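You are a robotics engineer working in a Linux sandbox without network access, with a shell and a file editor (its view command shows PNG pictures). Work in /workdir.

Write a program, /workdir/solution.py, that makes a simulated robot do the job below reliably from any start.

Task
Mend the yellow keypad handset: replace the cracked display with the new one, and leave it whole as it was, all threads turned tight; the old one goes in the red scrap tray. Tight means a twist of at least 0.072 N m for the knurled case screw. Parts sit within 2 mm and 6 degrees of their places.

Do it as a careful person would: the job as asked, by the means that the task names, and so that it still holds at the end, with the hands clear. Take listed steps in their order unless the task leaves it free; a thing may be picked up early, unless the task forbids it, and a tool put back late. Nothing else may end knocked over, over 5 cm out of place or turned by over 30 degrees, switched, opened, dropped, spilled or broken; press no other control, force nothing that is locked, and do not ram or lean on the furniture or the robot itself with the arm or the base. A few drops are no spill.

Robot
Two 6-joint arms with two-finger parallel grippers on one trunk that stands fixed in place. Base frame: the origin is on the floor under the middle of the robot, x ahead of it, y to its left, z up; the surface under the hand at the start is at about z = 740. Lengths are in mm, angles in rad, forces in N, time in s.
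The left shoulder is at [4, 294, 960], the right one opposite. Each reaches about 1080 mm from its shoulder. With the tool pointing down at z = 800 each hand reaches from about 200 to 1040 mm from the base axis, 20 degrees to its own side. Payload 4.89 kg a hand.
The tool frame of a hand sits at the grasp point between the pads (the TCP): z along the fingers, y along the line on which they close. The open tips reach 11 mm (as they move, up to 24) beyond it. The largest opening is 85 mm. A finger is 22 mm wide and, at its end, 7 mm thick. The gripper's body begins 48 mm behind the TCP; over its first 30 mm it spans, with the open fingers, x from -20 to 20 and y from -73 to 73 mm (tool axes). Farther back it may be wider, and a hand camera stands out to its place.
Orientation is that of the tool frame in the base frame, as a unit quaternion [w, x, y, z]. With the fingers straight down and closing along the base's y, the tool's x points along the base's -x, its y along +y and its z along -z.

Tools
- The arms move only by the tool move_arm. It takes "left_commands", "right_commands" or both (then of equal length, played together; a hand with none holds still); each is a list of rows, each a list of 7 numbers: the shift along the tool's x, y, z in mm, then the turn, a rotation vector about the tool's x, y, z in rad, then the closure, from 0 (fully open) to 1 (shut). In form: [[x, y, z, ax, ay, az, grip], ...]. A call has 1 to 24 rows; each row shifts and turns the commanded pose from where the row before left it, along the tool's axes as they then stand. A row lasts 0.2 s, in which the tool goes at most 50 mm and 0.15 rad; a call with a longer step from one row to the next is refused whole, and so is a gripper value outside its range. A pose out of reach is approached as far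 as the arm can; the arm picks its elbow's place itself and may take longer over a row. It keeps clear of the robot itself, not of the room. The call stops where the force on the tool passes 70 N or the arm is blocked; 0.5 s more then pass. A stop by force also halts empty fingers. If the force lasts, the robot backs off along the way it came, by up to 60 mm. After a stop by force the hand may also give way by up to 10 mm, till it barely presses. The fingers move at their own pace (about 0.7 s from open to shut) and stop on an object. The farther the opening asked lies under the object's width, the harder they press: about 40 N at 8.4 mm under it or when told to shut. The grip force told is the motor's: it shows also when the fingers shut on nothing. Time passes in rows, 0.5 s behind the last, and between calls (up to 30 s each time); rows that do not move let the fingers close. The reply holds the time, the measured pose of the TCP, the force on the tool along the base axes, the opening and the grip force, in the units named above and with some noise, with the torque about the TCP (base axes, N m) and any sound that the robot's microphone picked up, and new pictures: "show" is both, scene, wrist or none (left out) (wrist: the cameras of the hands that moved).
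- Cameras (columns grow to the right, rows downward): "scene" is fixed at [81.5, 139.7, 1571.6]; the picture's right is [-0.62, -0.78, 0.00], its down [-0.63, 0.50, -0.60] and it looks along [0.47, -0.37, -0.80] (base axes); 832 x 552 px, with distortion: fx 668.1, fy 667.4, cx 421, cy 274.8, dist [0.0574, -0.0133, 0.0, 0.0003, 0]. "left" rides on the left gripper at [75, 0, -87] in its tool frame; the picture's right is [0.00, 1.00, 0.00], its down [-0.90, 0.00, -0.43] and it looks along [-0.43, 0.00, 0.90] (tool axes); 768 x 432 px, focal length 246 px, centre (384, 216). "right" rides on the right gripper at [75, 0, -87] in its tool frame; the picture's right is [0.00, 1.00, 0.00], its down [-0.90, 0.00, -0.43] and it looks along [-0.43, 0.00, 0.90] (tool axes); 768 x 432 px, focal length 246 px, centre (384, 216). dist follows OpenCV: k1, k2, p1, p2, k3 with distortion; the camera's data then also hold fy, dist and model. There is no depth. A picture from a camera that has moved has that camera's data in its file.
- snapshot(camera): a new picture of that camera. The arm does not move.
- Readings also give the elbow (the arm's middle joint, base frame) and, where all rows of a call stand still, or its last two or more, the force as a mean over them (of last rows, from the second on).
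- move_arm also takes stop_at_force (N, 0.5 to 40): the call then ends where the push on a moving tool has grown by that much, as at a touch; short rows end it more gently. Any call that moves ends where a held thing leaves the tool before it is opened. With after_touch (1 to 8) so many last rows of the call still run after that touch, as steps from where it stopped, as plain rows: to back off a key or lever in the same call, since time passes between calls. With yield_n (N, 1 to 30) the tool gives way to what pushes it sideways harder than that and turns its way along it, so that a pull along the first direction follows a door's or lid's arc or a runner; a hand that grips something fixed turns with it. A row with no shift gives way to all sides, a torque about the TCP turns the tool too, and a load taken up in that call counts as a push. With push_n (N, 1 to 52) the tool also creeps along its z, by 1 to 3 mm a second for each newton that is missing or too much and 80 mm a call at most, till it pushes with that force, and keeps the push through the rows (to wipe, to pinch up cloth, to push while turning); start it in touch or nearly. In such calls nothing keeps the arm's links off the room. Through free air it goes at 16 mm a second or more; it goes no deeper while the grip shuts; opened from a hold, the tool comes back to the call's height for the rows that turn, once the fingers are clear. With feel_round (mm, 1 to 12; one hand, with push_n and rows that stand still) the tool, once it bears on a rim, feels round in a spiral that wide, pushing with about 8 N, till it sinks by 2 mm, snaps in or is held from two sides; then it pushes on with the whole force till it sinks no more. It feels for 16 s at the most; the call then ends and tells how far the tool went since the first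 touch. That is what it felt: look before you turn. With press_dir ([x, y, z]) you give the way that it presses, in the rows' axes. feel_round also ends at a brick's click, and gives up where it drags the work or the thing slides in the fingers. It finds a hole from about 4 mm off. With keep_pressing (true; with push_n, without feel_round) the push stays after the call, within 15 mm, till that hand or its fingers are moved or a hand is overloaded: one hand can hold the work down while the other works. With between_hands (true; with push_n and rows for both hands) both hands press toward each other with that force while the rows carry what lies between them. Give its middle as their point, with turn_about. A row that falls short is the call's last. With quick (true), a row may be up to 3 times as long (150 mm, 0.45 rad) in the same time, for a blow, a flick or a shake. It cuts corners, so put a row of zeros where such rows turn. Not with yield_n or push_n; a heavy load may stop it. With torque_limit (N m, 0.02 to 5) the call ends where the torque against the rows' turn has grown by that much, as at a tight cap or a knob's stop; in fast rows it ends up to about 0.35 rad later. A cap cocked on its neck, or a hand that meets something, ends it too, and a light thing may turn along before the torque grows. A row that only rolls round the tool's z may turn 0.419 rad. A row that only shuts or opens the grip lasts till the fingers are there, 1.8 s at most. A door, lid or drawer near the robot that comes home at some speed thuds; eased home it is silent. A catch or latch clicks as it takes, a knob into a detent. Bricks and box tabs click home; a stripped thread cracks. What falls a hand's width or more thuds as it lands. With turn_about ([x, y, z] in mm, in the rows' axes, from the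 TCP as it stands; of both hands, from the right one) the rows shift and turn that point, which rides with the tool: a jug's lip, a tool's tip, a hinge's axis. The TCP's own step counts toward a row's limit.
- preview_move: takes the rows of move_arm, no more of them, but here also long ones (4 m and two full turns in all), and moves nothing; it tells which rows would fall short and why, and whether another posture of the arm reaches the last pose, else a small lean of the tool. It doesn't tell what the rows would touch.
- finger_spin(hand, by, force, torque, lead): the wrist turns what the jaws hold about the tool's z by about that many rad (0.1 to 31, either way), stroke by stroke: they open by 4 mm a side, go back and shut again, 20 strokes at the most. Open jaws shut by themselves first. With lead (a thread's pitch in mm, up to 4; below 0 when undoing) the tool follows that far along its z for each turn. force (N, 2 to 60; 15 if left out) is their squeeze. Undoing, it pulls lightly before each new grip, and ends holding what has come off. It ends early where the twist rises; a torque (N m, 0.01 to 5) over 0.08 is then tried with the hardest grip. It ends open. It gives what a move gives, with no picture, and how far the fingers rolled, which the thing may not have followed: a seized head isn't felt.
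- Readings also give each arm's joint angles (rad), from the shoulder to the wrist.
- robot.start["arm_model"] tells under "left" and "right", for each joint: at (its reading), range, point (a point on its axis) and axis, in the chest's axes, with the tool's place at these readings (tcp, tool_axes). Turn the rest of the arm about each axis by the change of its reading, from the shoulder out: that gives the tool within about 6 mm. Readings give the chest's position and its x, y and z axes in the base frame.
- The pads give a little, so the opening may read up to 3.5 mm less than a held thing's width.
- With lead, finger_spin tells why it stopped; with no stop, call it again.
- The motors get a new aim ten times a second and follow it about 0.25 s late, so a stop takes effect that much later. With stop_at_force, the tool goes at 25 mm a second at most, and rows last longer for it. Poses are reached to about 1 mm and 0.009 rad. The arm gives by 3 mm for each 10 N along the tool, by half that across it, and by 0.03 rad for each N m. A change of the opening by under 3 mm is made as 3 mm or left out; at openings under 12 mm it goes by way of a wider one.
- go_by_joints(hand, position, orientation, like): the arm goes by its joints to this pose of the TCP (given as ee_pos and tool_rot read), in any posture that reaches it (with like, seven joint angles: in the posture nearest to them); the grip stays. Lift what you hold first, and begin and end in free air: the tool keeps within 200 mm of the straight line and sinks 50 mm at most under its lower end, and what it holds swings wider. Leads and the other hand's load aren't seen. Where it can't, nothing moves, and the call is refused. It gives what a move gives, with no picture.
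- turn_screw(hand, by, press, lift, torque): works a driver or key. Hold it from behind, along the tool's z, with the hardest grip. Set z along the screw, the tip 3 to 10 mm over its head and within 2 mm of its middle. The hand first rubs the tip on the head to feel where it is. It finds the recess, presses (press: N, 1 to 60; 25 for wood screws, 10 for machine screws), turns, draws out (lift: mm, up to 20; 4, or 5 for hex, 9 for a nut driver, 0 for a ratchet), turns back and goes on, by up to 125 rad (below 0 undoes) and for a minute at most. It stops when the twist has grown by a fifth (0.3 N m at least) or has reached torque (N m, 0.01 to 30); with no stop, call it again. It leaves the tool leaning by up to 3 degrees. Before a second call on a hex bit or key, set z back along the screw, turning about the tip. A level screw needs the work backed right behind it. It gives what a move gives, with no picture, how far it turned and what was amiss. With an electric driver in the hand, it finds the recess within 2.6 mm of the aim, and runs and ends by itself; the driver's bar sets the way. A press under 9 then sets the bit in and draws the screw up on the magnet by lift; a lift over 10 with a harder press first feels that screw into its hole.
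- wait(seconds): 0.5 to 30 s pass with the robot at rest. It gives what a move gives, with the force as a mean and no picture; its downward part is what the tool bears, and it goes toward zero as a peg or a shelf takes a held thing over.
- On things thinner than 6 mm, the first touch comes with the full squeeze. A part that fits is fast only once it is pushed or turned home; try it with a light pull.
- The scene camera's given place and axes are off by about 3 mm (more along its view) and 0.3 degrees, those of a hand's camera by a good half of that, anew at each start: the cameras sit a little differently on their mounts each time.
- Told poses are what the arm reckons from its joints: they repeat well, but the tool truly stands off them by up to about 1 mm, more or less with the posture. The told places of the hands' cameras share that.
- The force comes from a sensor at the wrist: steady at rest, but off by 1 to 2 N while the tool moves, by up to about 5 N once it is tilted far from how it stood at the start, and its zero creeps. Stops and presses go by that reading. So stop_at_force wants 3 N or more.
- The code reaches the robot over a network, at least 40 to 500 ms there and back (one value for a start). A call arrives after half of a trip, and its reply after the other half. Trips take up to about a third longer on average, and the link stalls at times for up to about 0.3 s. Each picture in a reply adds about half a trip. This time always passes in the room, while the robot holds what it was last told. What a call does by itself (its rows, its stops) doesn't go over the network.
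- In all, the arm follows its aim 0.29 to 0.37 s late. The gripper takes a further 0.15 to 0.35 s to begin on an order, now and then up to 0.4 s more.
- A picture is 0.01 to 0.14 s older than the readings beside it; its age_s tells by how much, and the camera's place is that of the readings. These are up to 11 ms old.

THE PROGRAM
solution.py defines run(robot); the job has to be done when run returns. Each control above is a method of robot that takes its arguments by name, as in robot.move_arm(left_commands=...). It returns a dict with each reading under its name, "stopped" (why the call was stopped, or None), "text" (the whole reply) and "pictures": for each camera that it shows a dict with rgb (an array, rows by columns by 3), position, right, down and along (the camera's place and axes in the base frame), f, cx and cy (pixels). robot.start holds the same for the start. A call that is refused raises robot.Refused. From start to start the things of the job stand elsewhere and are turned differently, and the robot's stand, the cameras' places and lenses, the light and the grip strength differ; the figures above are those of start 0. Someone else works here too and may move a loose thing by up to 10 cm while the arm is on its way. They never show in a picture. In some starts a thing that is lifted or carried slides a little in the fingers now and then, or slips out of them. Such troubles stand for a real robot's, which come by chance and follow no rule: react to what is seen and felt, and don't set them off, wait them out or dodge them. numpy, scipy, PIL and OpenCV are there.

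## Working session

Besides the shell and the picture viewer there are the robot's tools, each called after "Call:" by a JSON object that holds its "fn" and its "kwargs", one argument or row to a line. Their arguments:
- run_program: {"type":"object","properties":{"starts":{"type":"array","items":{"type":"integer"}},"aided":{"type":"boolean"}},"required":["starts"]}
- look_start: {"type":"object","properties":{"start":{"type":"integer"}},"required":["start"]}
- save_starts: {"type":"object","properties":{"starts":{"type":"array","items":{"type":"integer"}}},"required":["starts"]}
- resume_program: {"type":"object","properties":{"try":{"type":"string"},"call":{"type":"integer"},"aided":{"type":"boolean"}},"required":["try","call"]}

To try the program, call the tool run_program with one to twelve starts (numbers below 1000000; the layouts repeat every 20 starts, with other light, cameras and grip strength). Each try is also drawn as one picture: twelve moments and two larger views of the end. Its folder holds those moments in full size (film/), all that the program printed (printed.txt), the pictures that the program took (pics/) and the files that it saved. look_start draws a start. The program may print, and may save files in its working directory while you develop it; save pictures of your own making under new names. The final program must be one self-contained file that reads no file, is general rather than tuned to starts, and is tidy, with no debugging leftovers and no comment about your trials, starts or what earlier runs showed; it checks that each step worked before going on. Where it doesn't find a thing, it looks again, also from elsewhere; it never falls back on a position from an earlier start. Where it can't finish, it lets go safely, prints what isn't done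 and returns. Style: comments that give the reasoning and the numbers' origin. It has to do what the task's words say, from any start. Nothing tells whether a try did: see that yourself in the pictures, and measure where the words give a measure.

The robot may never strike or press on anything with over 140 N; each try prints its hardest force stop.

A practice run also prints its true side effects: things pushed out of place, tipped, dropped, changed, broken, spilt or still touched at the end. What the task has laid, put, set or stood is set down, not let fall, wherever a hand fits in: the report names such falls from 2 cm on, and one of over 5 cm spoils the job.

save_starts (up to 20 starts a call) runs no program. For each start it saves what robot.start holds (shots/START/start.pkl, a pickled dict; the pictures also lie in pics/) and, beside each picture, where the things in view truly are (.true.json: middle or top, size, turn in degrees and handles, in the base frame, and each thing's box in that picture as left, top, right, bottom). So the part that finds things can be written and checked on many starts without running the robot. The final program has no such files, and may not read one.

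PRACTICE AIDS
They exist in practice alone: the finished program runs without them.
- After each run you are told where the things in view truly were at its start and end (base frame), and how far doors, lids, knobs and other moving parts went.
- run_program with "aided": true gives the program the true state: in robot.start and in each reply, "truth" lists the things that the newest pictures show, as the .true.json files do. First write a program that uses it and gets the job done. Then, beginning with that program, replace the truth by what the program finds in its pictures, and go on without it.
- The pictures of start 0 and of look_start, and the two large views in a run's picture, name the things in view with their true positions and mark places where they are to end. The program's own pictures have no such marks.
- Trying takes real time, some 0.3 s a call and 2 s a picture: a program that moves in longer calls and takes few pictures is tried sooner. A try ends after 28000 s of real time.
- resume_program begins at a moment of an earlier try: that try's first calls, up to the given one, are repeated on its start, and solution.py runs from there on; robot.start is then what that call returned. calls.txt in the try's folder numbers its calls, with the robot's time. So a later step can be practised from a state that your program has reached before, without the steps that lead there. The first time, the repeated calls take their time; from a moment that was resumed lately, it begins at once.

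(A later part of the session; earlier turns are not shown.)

Call:
{"fn": "run_program", "kwargs": {
  "starts": [86,87,88,89,90,91,92,93,94,95,96,97],
  "aided": true
}}

```text
start 86: the program ran to its end; ended at 514 s after 231 calls; force stops 0; side effects: none; picture: runs/057_start86/film.png
truly, at the start (base frame, mm): new display middle [491.0, -154.0, 754.0], turned -95.0 degrees; display retainer middle [635.0, -310.0, 765.0], turned -90.0 degrees; keypad middle [607.0, -310.0, 771.0], turned -90.0 degrees; yellow front cover middle [635.0, -310.0, 768.0], turned -90.0 degrees; knurled case screw middle [574.0, -310.0, 774.0], turned -90.0 degrees; knurled case screw middle [696.0, -310.0, 774.0], turned -90.0 degrees; cracked display middle [655.0, -310.0, 764.0], turned -90.0 degrees; red scrap tray top [675.0, -490.0, 744.0], turned -90.0 degrees; zoom camera middle [570.0, 59.0, 754.0], turned -90.0 degrees; processor shield middle [515.0, 59.0, 754.0], turned -90.0 degrees; wide camera middle [570.0, 111.0, 754.0], turned -90.0 degrees; vibration motor middle [515.0, 111.0, 755.0], turned -90.0 degrees; lens ring middle [625.0, 111.0, 754.0], turned -90.0 degrees; module bracket middle [690.0, 59.0, 754.0], turned -90.0 degrees; screw block middle [535.0, -460.0, 746.0], turned -90.0 degrees; spares board middle [596.0, -102.0, 749.0], turned -95.0 degrees
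truly, at the end (base frame, mm): new display middle [655.0, -310.0, 764.0], turned -90.0 degrees; display retainer middle [635.0, -310.0, 765.0], turned -90.0 degrees; keypad middle [607.0, -310.0, 771.0], turned -90.0 degrees; yellow front cover middle [635.0, -310.0, 768.0], turned -90.0 degrees; knurled case screw middle [574.0, -310.0, 774.0], turned -146.0 degrees; knurled case screw middle [696.0, -310.0, 774.0], turned -122.0 degrees; cracked display middle [675.0, -490.0, 746.0], turned -90.0 degrees; red scrap tray top [675.0, -490.0, 744.0], turned -90.0 degrees; handset body middle [635.0, -310.0, 762.0], turned -90.0 degrees; screw block middle [535.0, -460.0, 746.0], turned -90.0 degrees; red scrap tray middle [675.0, -490.0, 751.0], turned -90.0 degrees; spares board middle [596.0, -102.0, 749.0], turned -95.0 degrees; repair leaflet middle [866.0, -270.0, 873.0], turned -91.0 degrees; speaker module middle [515.0, 215.0, 755.0], turned -90.0 degrees; radio shield middle [570.0, 215.0, 754.0], turned -90.0 degrees; charging port module middle [515.0, 163.0, 755.0], turned -90.0 degrees
done: find and measure the handset
done: find spares board, screw block and scrap tray
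done: take out the case screws
done: lift off cover and retainer
done: put the cracked display in the scrap tray
done: fit the new display
done: put back retainer, keypad and earpiece
done: put back the cover
lower screw: twist 0.108 N m after 32.5 rad
lower screw: head +0.0 mm against before
upper screw: twist 0.119 N m after 32.2 rad
upper screw: head -0.1 mm against before
lower screw: twist 0.105 N m after 1.0 rad
done: turn the case screws tight

start 87: the program ran to its end; ended at 565 s after 226 calls; force stops 0; side effects: none; picture: runs/057_start87/film.png
truly, at the start (base frame, mm): new display middle [613.0, -115.0, 754.0], turned -85.0 degrees; display retainer middle [735.0, -260.0, 765.0], turned -90.0 degrees; keypad middle [707.0, -260.0, 771.0], turned -90.0 degrees; yellow front cover middle [735.0, -260.0, 768.0], turned -90.0 degrees; knurled case screw middle [674.0, -260.0, 774.0], turned -90.0 degrees; knurled case screw middle [796.0, -260.0, 774.0], turned -90.0 degrees; cracked display middle [755.0, -260.0, 764.0], turned -90.0 degrees; red scrap tray top [775.0, -440.0, 744.0], turned -90.0 degrees; screw block middle [635.0, -410.0, 746.0], turned -90.0 degrees; processor shield middle [615.0, 109.0, 754.0], turned -90.0 degrees; zoom camera middle [670.0, 109.0, 754.0], turned -90.0 degrees; vibration motor middle [615.0, 161.0, 755.0], turned -90.0 degrees; spares board middle [708.0, -47.0, 749.0], turned -85.0 degrees; wide camera middle [670.0, 161.0, 754.0], turned -90.0 degrees; charging port module middle [615.0, 213.0, 755.0], turned -90.0 degrees; lens ring middle [725.0, 161.0, 754.0], turned -90.0 degrees
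truly, at the end (base frame, mm): new display middle [755.0, -260.0, 764.0], turned -90.0 degrees; display retainer middle [735.0, -260.0, 765.0], turned -91.0 degrees; keypad middle [707.0, -260.0, 771.0], turned -91.0 degrees; yellow front cover middle [735.0, -260.0, 768.0], turned -90.0 degrees; knurled case screw middle [674.0, -260.0, 774.0], turned -127.0 degrees; knurled case screw middle [796.0, -260.0, 774.0], turned -125.0 degrees; cracked display middle [775.0, -440.0, 746.0], turned -90.0 degrees; red scrap tray top [775.0, -440.0, 744.0], turned -90.0 degrees; handset body middle [735.0, -260.0, 762.0], turned -90.0 degrees; screw block middle [635.0, -410.0, 746.0], turned -90.0 degrees; red scrap tray middle [775.0, -440.0, 751.0], turned -90.0 degrees; spares board middle [708.0, -47.0, 749.0], turned -85.0 degrees; repair leaflet middle [982.0, -279.0, 873.0], turned -92.0 degrees; speaker module middle [615.0, 265.0, 755.0], turned -90.0 degrees; charging port module middle [615.0, 213.0, 755.0], turned -90.0 degrees; vibration motor middle [615.0, 161.0, 755.0], turned -90.0 degrees
done: find and measure the handset
done: find spares board, screw block and scrap tray
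done: take out the case screws
done: lift off cover and retainer
done: put the cracked display in the scrap tray
done: fit the new display
done: put back retainer, keypad and earpiece
done: put back the cover
lower screw: twist 0.098 N m after 32.2 rad
lower screw: head +0.0 mm against before
upper screw: twist 0.095 N m after 32.2 rad
upper screw: head -0.2 mm against before
lower screw: twist 0.095 N m after 1.0 rad
done: turn the case screws tight

start 88: the program ran to its end; ended at 544 s after 229 calls; force stops 0; side effects: none; picture: runs/057_start88/film.png
truly, at the start (base frame, mm): new display middle [537.0, -51.0, 754.0], turned -90.0 degrees; display retainer middle [685.0, -210.0, 765.0], turned -90.0 degrees; keypad middle [657.0, -210.0, 771.0], turned -90.0 degrees; yellow front cover middle [685.0, -210.0, 768.0], turned -90.0 degrees; knurled case screw middle [624.0, -210.0, 774.0], turned -90.0 degrees; knurled case screw middle [746.0, -210.0, 774.0], turned -90.0 degrees; cracked display middle [705.0, -210.0, 764.0], turned -90.0 degrees; red scrap tray top [725.0, -390.0, 744.0], turned -90.0 degrees; screw block middle [585.0, -360.0, 746.0], turned -90.0 degrees; processor shield middle [565.0, 159.0, 754.0], turned -90.0 degrees; handset body middle [685.0, -210.0, 762.0], turned -90.0 degrees; spares board middle [636.0, 9.0, 749.0], turned -90.0 degrees; zoom camera middle [620.0, 159.0, 754.0], turned -90.0 degrees; red scrap tray middle [725.0, -390.0, 751.0], turned -90.0 degrees; vibration motor middle [565.0, 211.0, 755.0], turned -90.0 degrees; wide camera middle [620.0, 211.0, 754.0], turned -90.0 degrees
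truly, at the end (base frame, mm): new display middle [705.0, -210.0, 764.0], turned -90.0 degrees; display retainer middle [685.0, -210.0, 765.0], turned -90.0 degrees; keypad middle [657.0, -210.0, 771.0], turned -90.0 degrees; yellow front cover middle [685.0, -210.0, 768.0], turned -90.0 degrees; knurled case screw middle [624.0, -210.0, 774.0], turned -141.0 degrees; knurled case screw middle [746.0, -210.0, 774.0], turned -133.0 degrees; cracked display middle [724.0, -390.0, 746.0], turned -90.0 degrees; red scrap tray top [725.0, -390.0, 744.0], turned -90.0 degrees; handset body middle [685.0, -210.0, 762.0], turned -90.0 degrees; screw block middle [586.0, -360.0, 746.0], turned -90.0 degrees; red scrap tray middle [725.0, -390.0, 751.0], turned -90.0 degrees; spares board middle [636.0, 9.0, 749.0], turned -90.0 degrees; repair leaflet middle [915.0, -230.0, 873.0], turned -86.0 degrees; speaker module middle [565.0, 315.0, 755.0], turned -90.0 degrees; charging port module middle [565.0, 263.0, 755.0], turned -90.0 degrees; vibration motor middle [565.0, 211.0, 755.0], turned -90.0 degrees
done: find and measure the handset
done: find spares board, screw block and scrap tray
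done: take out the case screws
done: lift off cover and retainer
done: put the cracked display in the scrap tray
done: fit the new display
done: put back retainer, keypad and earpiece
done: put back the cover
lower screw: twist 0.098 N m after 32.2 rad
lower screw: head +0.2 mm against before
upper screw: twist 0.114 N m after 32.2 rad
upper screw: head +0.2 mm against before
lower screw: twist 0.103 N m after 1.0 rad
done: turn the case screws tight

start 89: the program ran to its end; ended at 604 s after 234 calls; force stops 0; side effects: none; picture: runs/057_start89/film.png
truly, at the start (base frame, mm): new display middle [489.0, -104.0, 754.0], turned -94.0 degrees; display retainer middle [635.0, -210.0, 765.0], turned -90.0 degrees; keypad middle [607.0, -210.0, 771.0], turned -90.0 degrees; yellow front cover middle [635.0, -210.0, 768.0], turned -90.0 degrees; knurled case screw middle [574.0, -210.0, 774.0], turned -90.0 degrees; knurled case screw middle [696.0, -210.0, 774.0], turned -90.0 degrees; cracked display middle [655.0, -210.0, 764.0], turned -90.0 degrees; red scrap tray top [675.0, -390.0, 744.0], turned -90.0 degrees; screw block middle [535.0, -360.0, 746.0], turned -90.0 degrees; spares board middle [593.0, -51.0, 749.0], turned -94.0 degrees; zoom camera middle [570.0, 159.0, 754.0], turned -90.0 degrees; processor shield middle [515.0, 159.0, 754.0], turned -90.0 degrees; module bracket middle [690.0, 159.0, 754.0], turned -90.0 degrees; wide camera middle [570.0, 211.0, 754.0], turned -90.0 degrees; vibration motor middle [515.0, 211.0, 755.0], turned -90.0 degrees; lens ring middle [625.0, 211.0, 754.0], turned -90.0 degrees
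truly, at the end (base frame, mm): new display middle [655.0, -210.0, 764.0], turned -90.0 degrees; display retainer middle [635.0, -210.0, 765.0], turned -90.0 degrees; keypad middle [607.0, -210.0, 771.0], turned -90.0 degrees; yellow front cover middle [636.0, -210.0, 768.0], turned -90.0 degrees; knurled case screw middle [574.0, -210.0, 774.0], turned -144.0 degrees; knurled case screw middle [696.0, -210.0, 774.0], turned -134.0 degrees; cracked display middle [675.0, -390.0, 746.0], turned -90.0 degrees; red scrap tray top [675.0, -390.0, 744.0], turned -90.0 degrees; handset body middle [635.0, -210.0, 762.0], turned -90.0 degrees; screw block middle [535.0, -360.0, 746.0], turned -90.0 degrees; spares board middle [593.0, -51.0, 749.0], turned -94.0 degrees; red scrap tray middle [675.0, -390.0, 751.0], turned -90.0 degrees; speaker module middle [515.0, 315.0, 755.0], turned -90.0 degrees; charging port module middle [515.0, 263.0, 755.0], turned -90.0 degrees; repair leaflet middle [876.0, -190.0, 873.0], turned -88.0 degrees; vibration motor middle [515.0, 211.0, 755.0], turned -90.0 degrees
done: find and measure the handset
done: find spares board, screw block and scrap tray
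done: take out the case screws
done: lift off cover and retainer
done: put the cracked display in the scrap tray
done: fit the new display
done: put back retainer, keypad and earpiece
done: put back the cover
lower screw: twist 0.098 N m after 32.5 rad
lower screw: head -0.2 mm against before
upper screw: twist 0.106 N m after 32.2 rad
upper screw: head +0.1 mm against before
lower screw: twist 0.120 N m after 1.4 rad
done: turn the case screws tight

start 90: the program ran to its end; ended at 579 s after 255 calls; force stops 0; side effects: none; picture: runs/057_start90/film.png
truly, at the start (base frame, mm): new display middle [500.0, -164.0, 754.0], turned -87.0 degrees; display retainer middle [635.0, -260.0, 765.0], turned -90.0 degrees; keypad middle [607.0, -260.0, 771.0], turned -90.0 degrees; yellow front cover middle [635.0, -260.0, 768.0], turned -90.0 degrees; knurled case screw middle [574.0, -260.0, 774.0], turned -90.0 degrees; knurled case screw middle [696.0, -260.0, 774.0], turned -90.0 degrees; cracked display middle [655.0, -260.0, 764.0], turned -90.0 degrees; red scrap tray top [675.0, -440.0, 744.0], turned -90.0 degrees; zoom camera middle [570.0, 109.0, 754.0], turned -90.0 degrees; processor shield middle [515.0, 109.0, 754.0], turned -90.0 degrees; spares board middle [597.0, -99.0, 749.0], turned -87.0 degrees; screw block middle [535.0, -410.0, 746.0], turned -90.0 degrees; wide camera middle [570.0, 161.0, 754.0], turned -90.0 degrees; module bracket middle [690.0, 109.0, 754.0], turned -90.0 degrees; vibration motor middle [515.0, 161.0, 755.0], turned -90.0 degrees; lens ring middle [625.0, 161.0, 754.0], turned -90.0 degrees
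truly, at the end (base frame, mm): new display middle [655.0, -260.0, 764.0], turned -90.0 degrees; display retainer middle [635.0, -260.0, 765.0], turned -90.0 degrees; keypad middle [607.0, -260.0, 771.0], turned -90.0 degrees; yellow front cover middle [635.0, -260.0, 768.0], turned -90.0 degrees; knurled case screw middle [574.0, -260.0, 774.0], turned -129.0 degrees; knurled case screw middle [696.0, -260.0, 774.0], turned -130.0 degrees; cracked display middle [675.0, -440.0, 746.0], turned -90.0 degrees; red scrap tray top [675.0, -440.0, 744.0], turned -90.0 degrees; handset body middle [635.0, -260.0, 762.0], turned -90.0 degrees; screw block middle [535.0, -413.0, 746.0], turned -90.0 degrees; spares board middle [597.0, -99.0, 749.0], turned -87.0 degrees; red scrap tray middle [675.0, -440.0, 751.0], turned -90.0 degrees; speaker module middle [515.0, 265.0, 755.0], turned -90.0 degrees; repair leaflet middle [881.0, -244.0, 873.0], turned -93.0 degrees; charging port module middle [515.0, 213.0, 755.0], turned -90.0 degrees; radio shield middle [570.0, 265.0, 754.0], turned -90.0 degrees
done: find and measure the handset
done: find spares board, screw block and scrap tray
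upper screw: it does not stand in the block
done: take out the case screws
done: lift off cover and retainer
done: put the cracked display in the scrap tray
done: fit the new display
done: put back retainer, keypad and earpiece
done: put back the cover
lower screw: twist 0.102 N m after 32.5 rad
lower screw: head -0.1 mm against before
upper screw: twist 0.100 N m after 32.2 rad
upper screw: head -0.1 mm against before
lower screw: twist 0.125 N m after 1.4 rad
done: turn the case screws tight

start 91: the program ran to its end; ended at 651 s after 294 calls; force stops 0; side effects: none; picture: runs/057_start91/film.png
truly, at the start (base frame, mm): new display middle [491.0, -106.0, 754.0], turned -93.0 degrees; display retainer middle [635.0, -210.0, 765.0], turned -90.0 degrees; keypad middle [607.0, -210.0, 771.0], turned -90.0 degrees; yellow front cover middle [635.0, -210.0, 768.0], turned -90.0 degrees; knurled case screw middle [574.0, -210.0, 774.0], turned -90.0 degrees; knurled case screw middle [696.0, -210.0, 774.0], turned -90.0 degrees; cracked display middle [655.0, -210.0, 764.0], turned -90.0 degrees; red scrap tray top [675.0, -390.0, 744.0], turned -90.0 degrees; spares board middle [593.0, -50.0, 749.0], turned -93.0 degrees; zoom camera middle [570.0, 159.0, 754.0], turned -90.0 degrees; processor shield middle [515.0, 159.0, 754.0], turned -90.0 degrees; screw block middle [535.0, -360.0, 746.0], turned -90.0 degrees; wide camera middle [570.0, 211.0, 754.0], turned -90.0 degrees; module bracket middle [690.0, 159.0, 754.0], turned -90.0 degrees; vibration motor middle [515.0, 211.0, 755.0], turned -90.0 degrees; lens ring middle [625.0, 211.0, 754.0], turned -90.0 degrees
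truly, at the end (base frame, mm): new display middle [655.0, -210.0, 764.0], turned -90.0 degrees; display retainer middle [635.0, -210.0, 765.0], turned -90.0 degrees; keypad middle [607.0, -210.0, 771.0], turned -90.0 degrees; yellow front cover middle [635.0, -210.0, 768.0], turned -90.0 degrees; knurled case screw middle [574.0, -210.0, 774.0], turned 74.0 degrees; knurled case screw middle [696.0, -210.0, 774.0], turned -142.0 degrees; cracked display middle [675.0, -390.0, 746.0], turned -90.0 degrees; red scrap tray top [675.0, -390.0, 744.0], turned -90.0 degrees; handset body middle [635.0, -210.0, 762.0], turned -90.0 degrees; screw block middle [535.0, -360.0, 746.0], turned -90.0 degrees; spares board middle [593.0, -50.0, 749.0], turned -93.0 degrees; red scrap tray middle [675.0, -390.0, 751.0], turned -90.0 degrees; speaker module middle [515.0, 315.0, 755.0], turned -90.0 degrees; charging port module middle [515.0, 263.0, 755.0], turned -90.0 degrees; repair leaflet middle [871.0, -283.0, 873.0], turned -89.0 degrees; vibration motor middle [515.0, 211.0, 755.0], turned -90.0 degrees
done: find and measure the handset
done: find spares board, screw block and scrap tray
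done: take out the case screws
done: lift off cover and retainer
done: put the cracked display in the scrap tray
done: fit the new display
done: put back retainer, keypad and earpiece
done: put back the cover
lower screw: it has slid in the fingers
lower screw: twist 0.093 N m after 32.2 rad
lower screw: head +0.1 mm against before
upper screw: twist 0.105 N m after 32.5 rad
upper screw: head +0.1 mm against before
lower screw: twist 0.095 N m after 1.0 rad
done: turn the case screws tight

start 92: the program ran to its end; ended at 538 s after 239 calls; force stops 0; side effects: none; picture: runs/057_start92/film.png
truly, at the start (base frame, mm): new display middle [397.0, -70.0, 754.0], turned -103.0 degrees; display retainer middle [535.0, -210.0, 765.0], turned -90.0 degrees; keypad middle [507.0, -210.0, 771.0], turned -90.0 degrees; yellow front cover middle [535.0, -210.0, 768.0], turned -90.0 degrees; knurled case screw middle [474.0, -210.0, 774.0], turned -90.0 degrees; knurled case screw middle [596.0, -210.0, 774.0], turned -90.0 degrees; cracked display middle [555.0, -210.0, 764.0], turned -90.0 degrees; red scrap tray top [575.0, -390.0, 744.0], turned -90.0 degrees; screw block middle [435.0, -360.0, 746.0], turned -90.0 degrees; module bracket middle [590.0, 159.0, 754.0], turned -90.0 degrees; spares board middle [508.0, -35.0, 749.0], turned -103.0 degrees; zoom camera middle [470.0, 159.0, 754.0], turned -90.0 degrees; lens ring middle [525.0, 211.0, 754.0], turned -90.0 degrees; red scrap tray middle [575.0, -390.0, 751.0], turned -90.0 degrees; processor shield middle [415.0, 159.0, 754.0], turned -90.0 degrees; wide camera middle [470.0, 211.0, 754.0], turned -90.0 degrees
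truly, at the end (base frame, mm): new display middle [555.0, -210.0, 764.0], turned -90.0 degrees; display retainer middle [535.0, -210.0, 765.0], turned -90.0 degrees; keypad middle [507.0, -209.0, 771.0], turned -91.0 degrees; yellow front cover middle [535.0, -210.0, 768.0], turned -90.0 degrees; knurled case screw middle [474.0, -210.0, 774.0], turned -144.0 degrees; knurled case screw middle [596.0, -210.0, 774.0], turned 164.0 degrees; cracked display middle [575.0, -390.0, 746.0], turned -90.0 degrees; red scrap tray top [575.0, -390.0, 744.0], turned -90.0 degrees; handset body middle [535.0, -210.0, 762.0], turned -90.0 degrees; screw block middle [435.0, -360.0, 746.0], turned -90.0 degrees; spares board middle [508.0, -35.0, 749.0], turned -103.0 degrees; red scrap tray middle [575.0, -390.0, 751.0], turned -90.0 degrees; radio shield middle [470.0, 315.0, 754.0], turned -90.0 degrees; speaker module middle [415.0, 315.0, 755.0], turned -90.0 degrees; sim holder middle [470.0, 263.0, 754.0], turned -90.0 degrees; charging port module middle [415.0, 263.0, 755.0], turned -90.0 degrees
done: find and measure the handset
done: find spares board, screw block and scrap tray
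done: take out the case screws
done: lift off cover and retainer
done: put the cracked display in the scrap tray
done: fit the new display
done: put back retainer, keypad and earpiece
done: put back the cover
lower screw: twist 0.102 N m after 32.2 rad
lower screw: head -0.1 mm against before
upper screw: twist 0.097 N m after 32.2 rad
upper screw: head +0.2 mm against before
lower screw: twist 0.118 N m after 1.4 rad
done: turn the case screws tight

start 93: the program ran to its end; ended at 597 s after 230 calls; force stops 0; side effects: none; picture: runs/057_start93/film.png
truly, at the start (base frame, mm): new display middle [485.0, -80.0, 754.0], turned -92.0 degrees; display retainer middle [635.0, -210.0, 765.0], turned -90.0 degrees; keypad middle [607.0, -210.0, 771.0], turned -90.0 degrees; yellow front cover middle [635.0, -210.0, 768.0], turned -90.0 degrees; knurled case screw middle [574.0, -210.0, 774.0], turned -90.0 degrees; knurled case screw middle [696.0, -210.0, 774.0], turned -90.0 degrees; cracked display middle [655.0, -210.0, 764.0], turned -90.0 degrees; red scrap tray top [675.0, -390.0, 744.0], turned -90.0 degrees; module bracket middle [690.0, 159.0, 754.0], turned -90.0 degrees; zoom camera middle [570.0, 159.0, 754.0], turned -90.0 degrees; spares board middle [587.0, -23.0, 749.0], turned -92.0 degrees; lens ring middle [625.0, 211.0, 754.0], turned -90.0 degrees; processor shield middle [515.0, 159.0, 754.0], turned -90.0 degrees; wide camera middle [570.0, 211.0, 754.0], turned -90.0 degrees; camera bezel middle [690.0, 237.0, 754.0], turned -90.0 degrees; module parts board middle [610.0, 237.0, 748.0], turned -90.0 degrees
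truly, at the end (base frame, mm): new display middle [655.0, -210.0, 764.0], turned -90.0 degrees; display retainer middle [635.0, -210.0, 765.0], turned -90.0 degrees; keypad middle [607.0, -210.0, 771.0], turned -90.0 degrees; yellow front cover middle [635.0, -210.0, 768.0], turned -90.0 degrees; knurled case screw middle [574.0, -210.0, 774.0], turned -146.0 degrees; knurled case screw middle [696.0, -210.0, 774.0], turned -134.0 degrees; cracked display middle [676.0, -390.0, 746.0], turned -90.0 degrees; red scrap tray top [675.0, -390.0, 744.0], turned -90.0 degrees; handset body middle [635.0, -210.0, 762.0], turned -90.0 degrees; screw block middle [535.0, -360.0, 746.0], turned -90.0 degrees; spares board middle [587.0, -23.0, 749.0], turned -92.0 degrees; red scrap tray middle [675.0, -390.0, 751.0], turned -90.0 degrees; speaker module middle [515.0, 315.0, 755.0], turned -90.0 degrees; repair leaflet middle [868.0, -152.0, 873.0], turned -86.0 degrees; charging port module middle [515.0, 263.0, 755.0], turned -90.0 degrees; vibration motor middle [515.0, 211.0, 755.0], turned -90.0 degrees
done: find and measure the handset
done: find spares board, screw block and scrap tray
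done: take out the case screws
done: lift off cover and retainer
done: put the cracked display in the scrap tray
done: fit the new display
done: put back retainer, keypad and earpiece
done: put back the cover
lower screw: twist 0.096 N m after 32.2 rad
lower screw: head +0.0 mm against before
upper screw: twist 0.115 N m after 32.2 rad
upper screw: head +0.2 mm against before
lower screw: twist 0.107 N m after 1.4 rad
done: turn the case screws tight

start 94: the program ran to its end; ended at 500 s after 235 calls; force stops 0; side effects: none; picture: runs/057_start94/film.png
truly, at the start (base frame, mm): new display middle [611.0, -93.0, 754.0], turned -95.0 degrees; display retainer middle [735.0, -210.0, 765.0], turned -90.0 degrees; keypad middle [707.0, -210.0, 771.0], turned -90.0 degrees; yellow front cover middle [735.0, -210.0, 768.0], turned -90.0 degrees; knurled case screw middle [674.0, -210.0, 774.0], turned -90.0 degrees; knurled case screw middle [796.0, -210.0, 774.0], turned -90.0 degrees; cracked display middle [755.0, -210.0, 764.0], turned -90.0 degrees; red scrap tray top [775.0, -390.0, 744.0], turned -90.0 degrees; processor shield middle [615.0, 159.0, 754.0], turned -90.0 degrees; zoom camera middle [670.0, 159.0, 754.0], turned -90.0 degrees; spares board middle [715.0, -42.0, 749.0], turned -95.0 degrees; vibration motor middle [615.0, 211.0, 755.0], turned -90.0 degrees; wide camera middle [670.0, 211.0, 754.0], turned -90.0 degrees; screw block middle [635.0, -360.0, 746.0], turned -90.0 degrees; charging port module middle [615.0, 263.0, 755.0], turned -90.0 degrees; lens ring middle [725.0, 211.0, 754.0], turned -90.0 degrees
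truly, at the end (base frame, mm): new display middle [755.0, -210.0, 764.0], turned -90.0 degrees; display retainer middle [735.0, -210.0, 765.0], turned -91.0 degrees; keypad middle [707.0, -210.0, 771.0], turned -91.0 degrees; yellow front cover middle [735.0, -210.0, 768.0], turned -90.0 degrees; knurled case screw middle [674.0, -210.0, 774.0], turned -133.0 degrees; knurled case screw middle [796.0, -210.0, 774.0], turned -129.0 degrees; cracked display middle [775.0, -390.0, 746.0], turned -90.0 degrees; red scrap tray top [775.0, -390.0, 744.0], turned -90.0 degrees; handset body middle [735.0, -210.0, 762.0], turned -90.0 degrees; screw block middle [635.0, -360.0, 746.0], turned -90.0 degrees; spares board middle [715.0, -42.0, 749.0], turned -95.0 degrees; red scrap tray middle [775.0, -390.0, 751.0], turned -90.0 degrees; repair leaflet middle [990.0, -157.0, 873.0], turned -92.0 degrees; speaker module middle [615.0, 315.0, 755.0], turned -90.0 degrees; charging port module middle [615.0, 263.0, 755.0], turned -90.0 degrees; vibration motor middle [615.0, 211.0, 755.0], turned -90.0 degrees
done: find and measure the handset
done: find spares board, screw block and scrap tray
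done: take out the case screws
done: lift off cover and retainer
done: put the cracked display in the scrap tray
done: fit the new display
done: put back retainer, keypad and earpiece
done: put back the cover
lower screw: twist 0.102 N m after 31.8 rad
lower screw: head -0.1 mm against before
upper screw: twist 0.095 N m after 32.2 rad
upper screw: head +0.1 mm against before
lower screw: twist 0.115 N m after 1.4 rad
done: turn the case screws tight

start 95: the program ran to its end; ended at 538 s after 227 calls; force stops 0; side effects: none; picture: runs/057_start95/film.png
truly, at the start (base frame, mm): new display middle [573.0, -112.0, 754.0], turned -78.0 degrees; display retainer middle [685.0, -210.0, 765.0], turned -90.0 degrees; keypad middle [657.0, -210.0, 771.0], turned -90.0 degrees; yellow front cover middle [685.0, -210.0, 768.0], turned -90.0 degrees; knurled case screw middle [624.0, -210.0, 774.0], turned -90.0 degrees; knurled case screw middle [746.0, -210.0, 774.0], turned -90.0 degrees; cracked display middle [705.0, -210.0, 764.0], turned -90.0 degrees; red scrap tray top [725.0, -390.0, 744.0], turned -90.0 degrees; screw block middle [585.0, -360.0, 746.0], turned -90.0 degrees; spares board middle [658.0, -32.0, 749.0], turned -78.0 degrees; processor shield middle [565.0, 159.0, 754.0], turned -90.0 degrees; zoom camera middle [620.0, 159.0, 754.0], turned -90.0 degrees; vibration motor middle [565.0, 211.0, 755.0], turned -90.0 degrees; wide camera middle [620.0, 211.0, 754.0], turned -90.0 degrees; lens ring middle [675.0, 211.0, 754.0], turned -90.0 degrees; module bracket middle [740.0, 159.0, 754.0], turned -90.0 degrees
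truly, at the end (base frame, mm): new display middle [705.0, -210.0, 764.0], turned -90.0 degrees; display retainer middle [685.0, -210.0, 765.0], turned -90.0 degrees; keypad middle [657.0, -210.0, 771.0], turned -90.0 degrees; yellow front cover middle [685.0, -210.0, 768.0], turned -90.0 degrees; knurled case screw middle [624.0, -210.0, 774.0], turned -138.0 degrees; knurled case screw middle [746.0, -210.0, 774.0], turned -131.0 degrees; cracked display middle [725.0, -390.0, 746.0], turned -90.0 degrees; red scrap tray top [725.0, -390.0, 744.0], turned -90.0 degrees; handset body middle [685.0, -210.0, 762.0], turned -90.0 degrees; screw block middle [585.0, -360.0, 746.0], turned -90.0 degrees; spares board middle [658.0, -32.0, 749.0], turned -78.0 degrees; red scrap tray middle [725.0, -390.0, 751.0], turned -90.0 degrees; speaker module middle [565.0, 315.0, 755.0], turned -90.0 degrees; charging port module middle [565.0, 263.0, 755.0], turned -90.0 degrees; repair leaflet middle [939.0, -210.0, 873.0], turned -90.0 degrees; vibration motor middle [565.0, 211.0, 755.0], turned -90.0 degrees
done: find and measure the handset
done: find spares board, screw block and scrap tray
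done: take out the case screws
done: lift off cover and retainer
done: put the cracked display in the scrap tray
done: fit the new display
done: put back retainer, keypad and earpiece
done: put back the cover
lower screw: twist 0.114 N m after 32.2 rad
lower screw: head -0.0 mm against before
upper screw: twist 0.121 N m after 32.2 rad
upper screw: head -0.2 mm against before
lower screw: twist 0.095 N m after 1.0 rad
done: turn the case screws tight

start 96: the program ran to its end; ended at 555 s after 230 calls; force stops 0; side effects: none; picture: runs/057_start96/film.png
truly, at the start (base frame, mm): new display middle [428.0, -109.0, 754.0], turned -82.0 degrees; display retainer middle [535.0, -210.0, 765.0], turned -90.0 degrees; keypad middle [507.0, -210.0, 771.0], turned -90.0 degrees; yellow front cover middle [535.0, -210.0, 768.0], turned -90.0 degrees; knurled case screw middle [474.0, -210.0, 774.0], turned -90.0 degrees; knurled case screw middle [596.0, -210.0, 774.0], turned -90.0 degrees; cracked display middle [555.0, -210.0, 764.0], turned -90.0 degrees; red scrap tray top [575.0, -390.0, 744.0], turned -90.0 degrees; screw block middle [435.0, -360.0, 746.0], turned -90.0 degrees; module bracket middle [590.0, 159.0, 754.0], turned -90.0 degrees; spares board middle [518.0, -35.0, 749.0], turned -82.0 degrees; red scrap tray middle [575.0, -390.0, 751.0], turned -90.0 degrees; camera bezel middle [590.0, 237.0, 754.0], turned -90.0 degrees; lens ring middle [525.0, 211.0, 754.0], turned -90.0 degrees; zoom camera middle [470.0, 159.0, 754.0], turned -90.0 degrees; repair leaflet middle [789.0, -210.0, 873.0], turned -90.0 degrees
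truly, at the end (base frame, mm): new display middle [555.0, -210.0, 764.0], turned -91.0 degrees; display retainer middle [535.0, -210.0, 765.0], turned -91.0 degrees; keypad middle [507.0, -210.0, 771.0], turned -91.0 degrees; yellow front cover middle [535.0, -210.0, 768.0], turned -90.0 degrees; knurled case screw middle [474.0, -210.0, 774.0], turned -144.0 degrees; knurled case screw middle [596.0, -210.0, 774.0], turned -130.0 degrees; cracked display middle [575.0, -390.0, 746.0], turned -90.0 degrees; red scrap tray top [575.0, -390.0, 744.0], turned -90.0 degrees; handset body middle [535.0, -210.0, 762.0], turned -90.0 degrees; screw block middle [435.0, -360.0, 746.0], turned -90.0 degrees; spares board middle [518.0, -35.0, 749.0], turned -82.0 degrees; red scrap tray middle [575.0, -390.0, 751.0], turned -90.0 degrees; radio shield middle [470.0, 315.0, 754.0], turned -90.0 degrees; speaker module middle [415.0, 315.0, 755.0], turned -90.0 degrees; sim holder middle [470.0, 263.0, 754.0], turned -90.0 degrees; charging port module middle [415.0, 263.0, 755.0], turned -90.0 degrees
done: find and measure the handset
done: find spares board, screw block and scrap tray
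done: take out the case screws
done: lift off cover and retainer
done: put the cracked display in the scrap tray
done: fit the new display
done: put back retainer, keypad and earpiece
done: put back the cover
lower screw: twist 0.096 N m after 32.5 rad
lower screw: head +0.3 mm against before
upper screw: twist 0.103 N m after 32.5 rad
upper screw: head -0.2 mm against before
lower screw: twist 0.092 N m after 1.4 rad
done: turn the case screws tight

start 97: the program ran to its end; ended at 483 s after 242 calls; force stops 0; side effects: kp body was pushed out of place; picture: runs/057_start97/film.png
truly, at the start (base frame, mm): new display middle [514.0, -108.0, 754.0], turned -78.0 degrees; display retainer middle [635.0, -210.0, 765.0], turned -90.0 degrees; keypad middle [607.0, -210.0, 771.0], turned -90.0 degrees; yellow front cover middle [635.0, -210.0, 768.0], turned -90.0 degrees; knurled case screw middle [574.0, -210.0, 774.0], turned -90.0 degrees; knurled case screw middle [696.0, -210.0, 774.0], turned -90.0 degrees; cracked display middle [655.0, -210.0, 764.0], turned -90.0 degrees; red scrap tray top [675.0, -390.0, 744.0], turned -90.0 degrees; screw block middle [535.0, -360.0, 746.0], turned -90.0 degrees; spares board middle [599.0, -29.0, 749.0], turned -78.0 degrees; module bracket middle [690.0, 159.0, 754.0], turned -90.0 degrees; zoom camera middle [570.0, 159.0, 754.0], turned -90.0 degrees; red scrap tray middle [675.0, -390.0, 751.0], turned -90.0 degrees; lens ring middle [625.0, 211.0, 754.0], turned -90.0 degrees; processor shield middle [515.0, 159.0, 754.0], turned -90.0 degrees; wide camera middle [570.0, 211.0, 754.0], turned -90.0 degrees
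truly, at the end (base frame, mm): new display middle [635.0, -209.0, 754.0], turned -180.0 degrees; display retainer middle [681.0, -58.0, 755.0], turned -82.0 degrees; keypad middle [653.0, -62.0, 761.0], turned -82.0 degrees; earpiece capsule middle [727.0, -51.0, 759.0], turned -82.0 degrees; yellow front cover middle [644.0, 31.0, 755.0], turned -78.0 degrees; knurled case screw middle [535.0, -380.0, 753.0], turned -36.0 degrees; knurled case screw middle [535.0, -340.0, 753.0], turned -36.0 degrees; cracked display middle [675.0, -390.0, 746.0], turned -90.0 degrees; red scrap tray top [675.0, -390.0, 744.0], turned -90.0 degrees; handset body middle [681.0, -128.0, 754.0], turned -93.0 degrees; screw block middle [535.0, -360.0, 746.0], turned -90.0 degrees; red scrap tray middle [675.0, -390.0, 751.0], turned -90.0 degrees; repair leaflet middle [881.0, -259.0, 873.0], turned -90.0 degrees; spares board middle [599.0, -28.0, 749.0], turned -78.0 degrees; speaker module middle [515.0, 315.0, 755.0], turned -90.0 degrees; charging port module middle [515.0, 263.0, 755.0], turned -90.0 degrees
done: find and measure the handset
done: find spares board, screw block and scrap tray
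done: take out the case screws
done: lift off cover and retainer
cracked display: it does not lie where it was
cracked display: the fingers missed it
cracked display: the fingers met something beside it
cracked display: the fingers missed it
cracked display: the fingers met something beside it
cracked display: the fingers met something beside it
cracked display: the fingers met something beside it
cracked display: stopped in row 4 (right hand): the held thing left the tool; the commanded pose is now the measured one
done: put the cracked display in the scrap tray
stopped: the handset is not to be found. Not done: fit the new display; put back retainer, keypad and earpiece; put back the cover; turn the case screws tight
```

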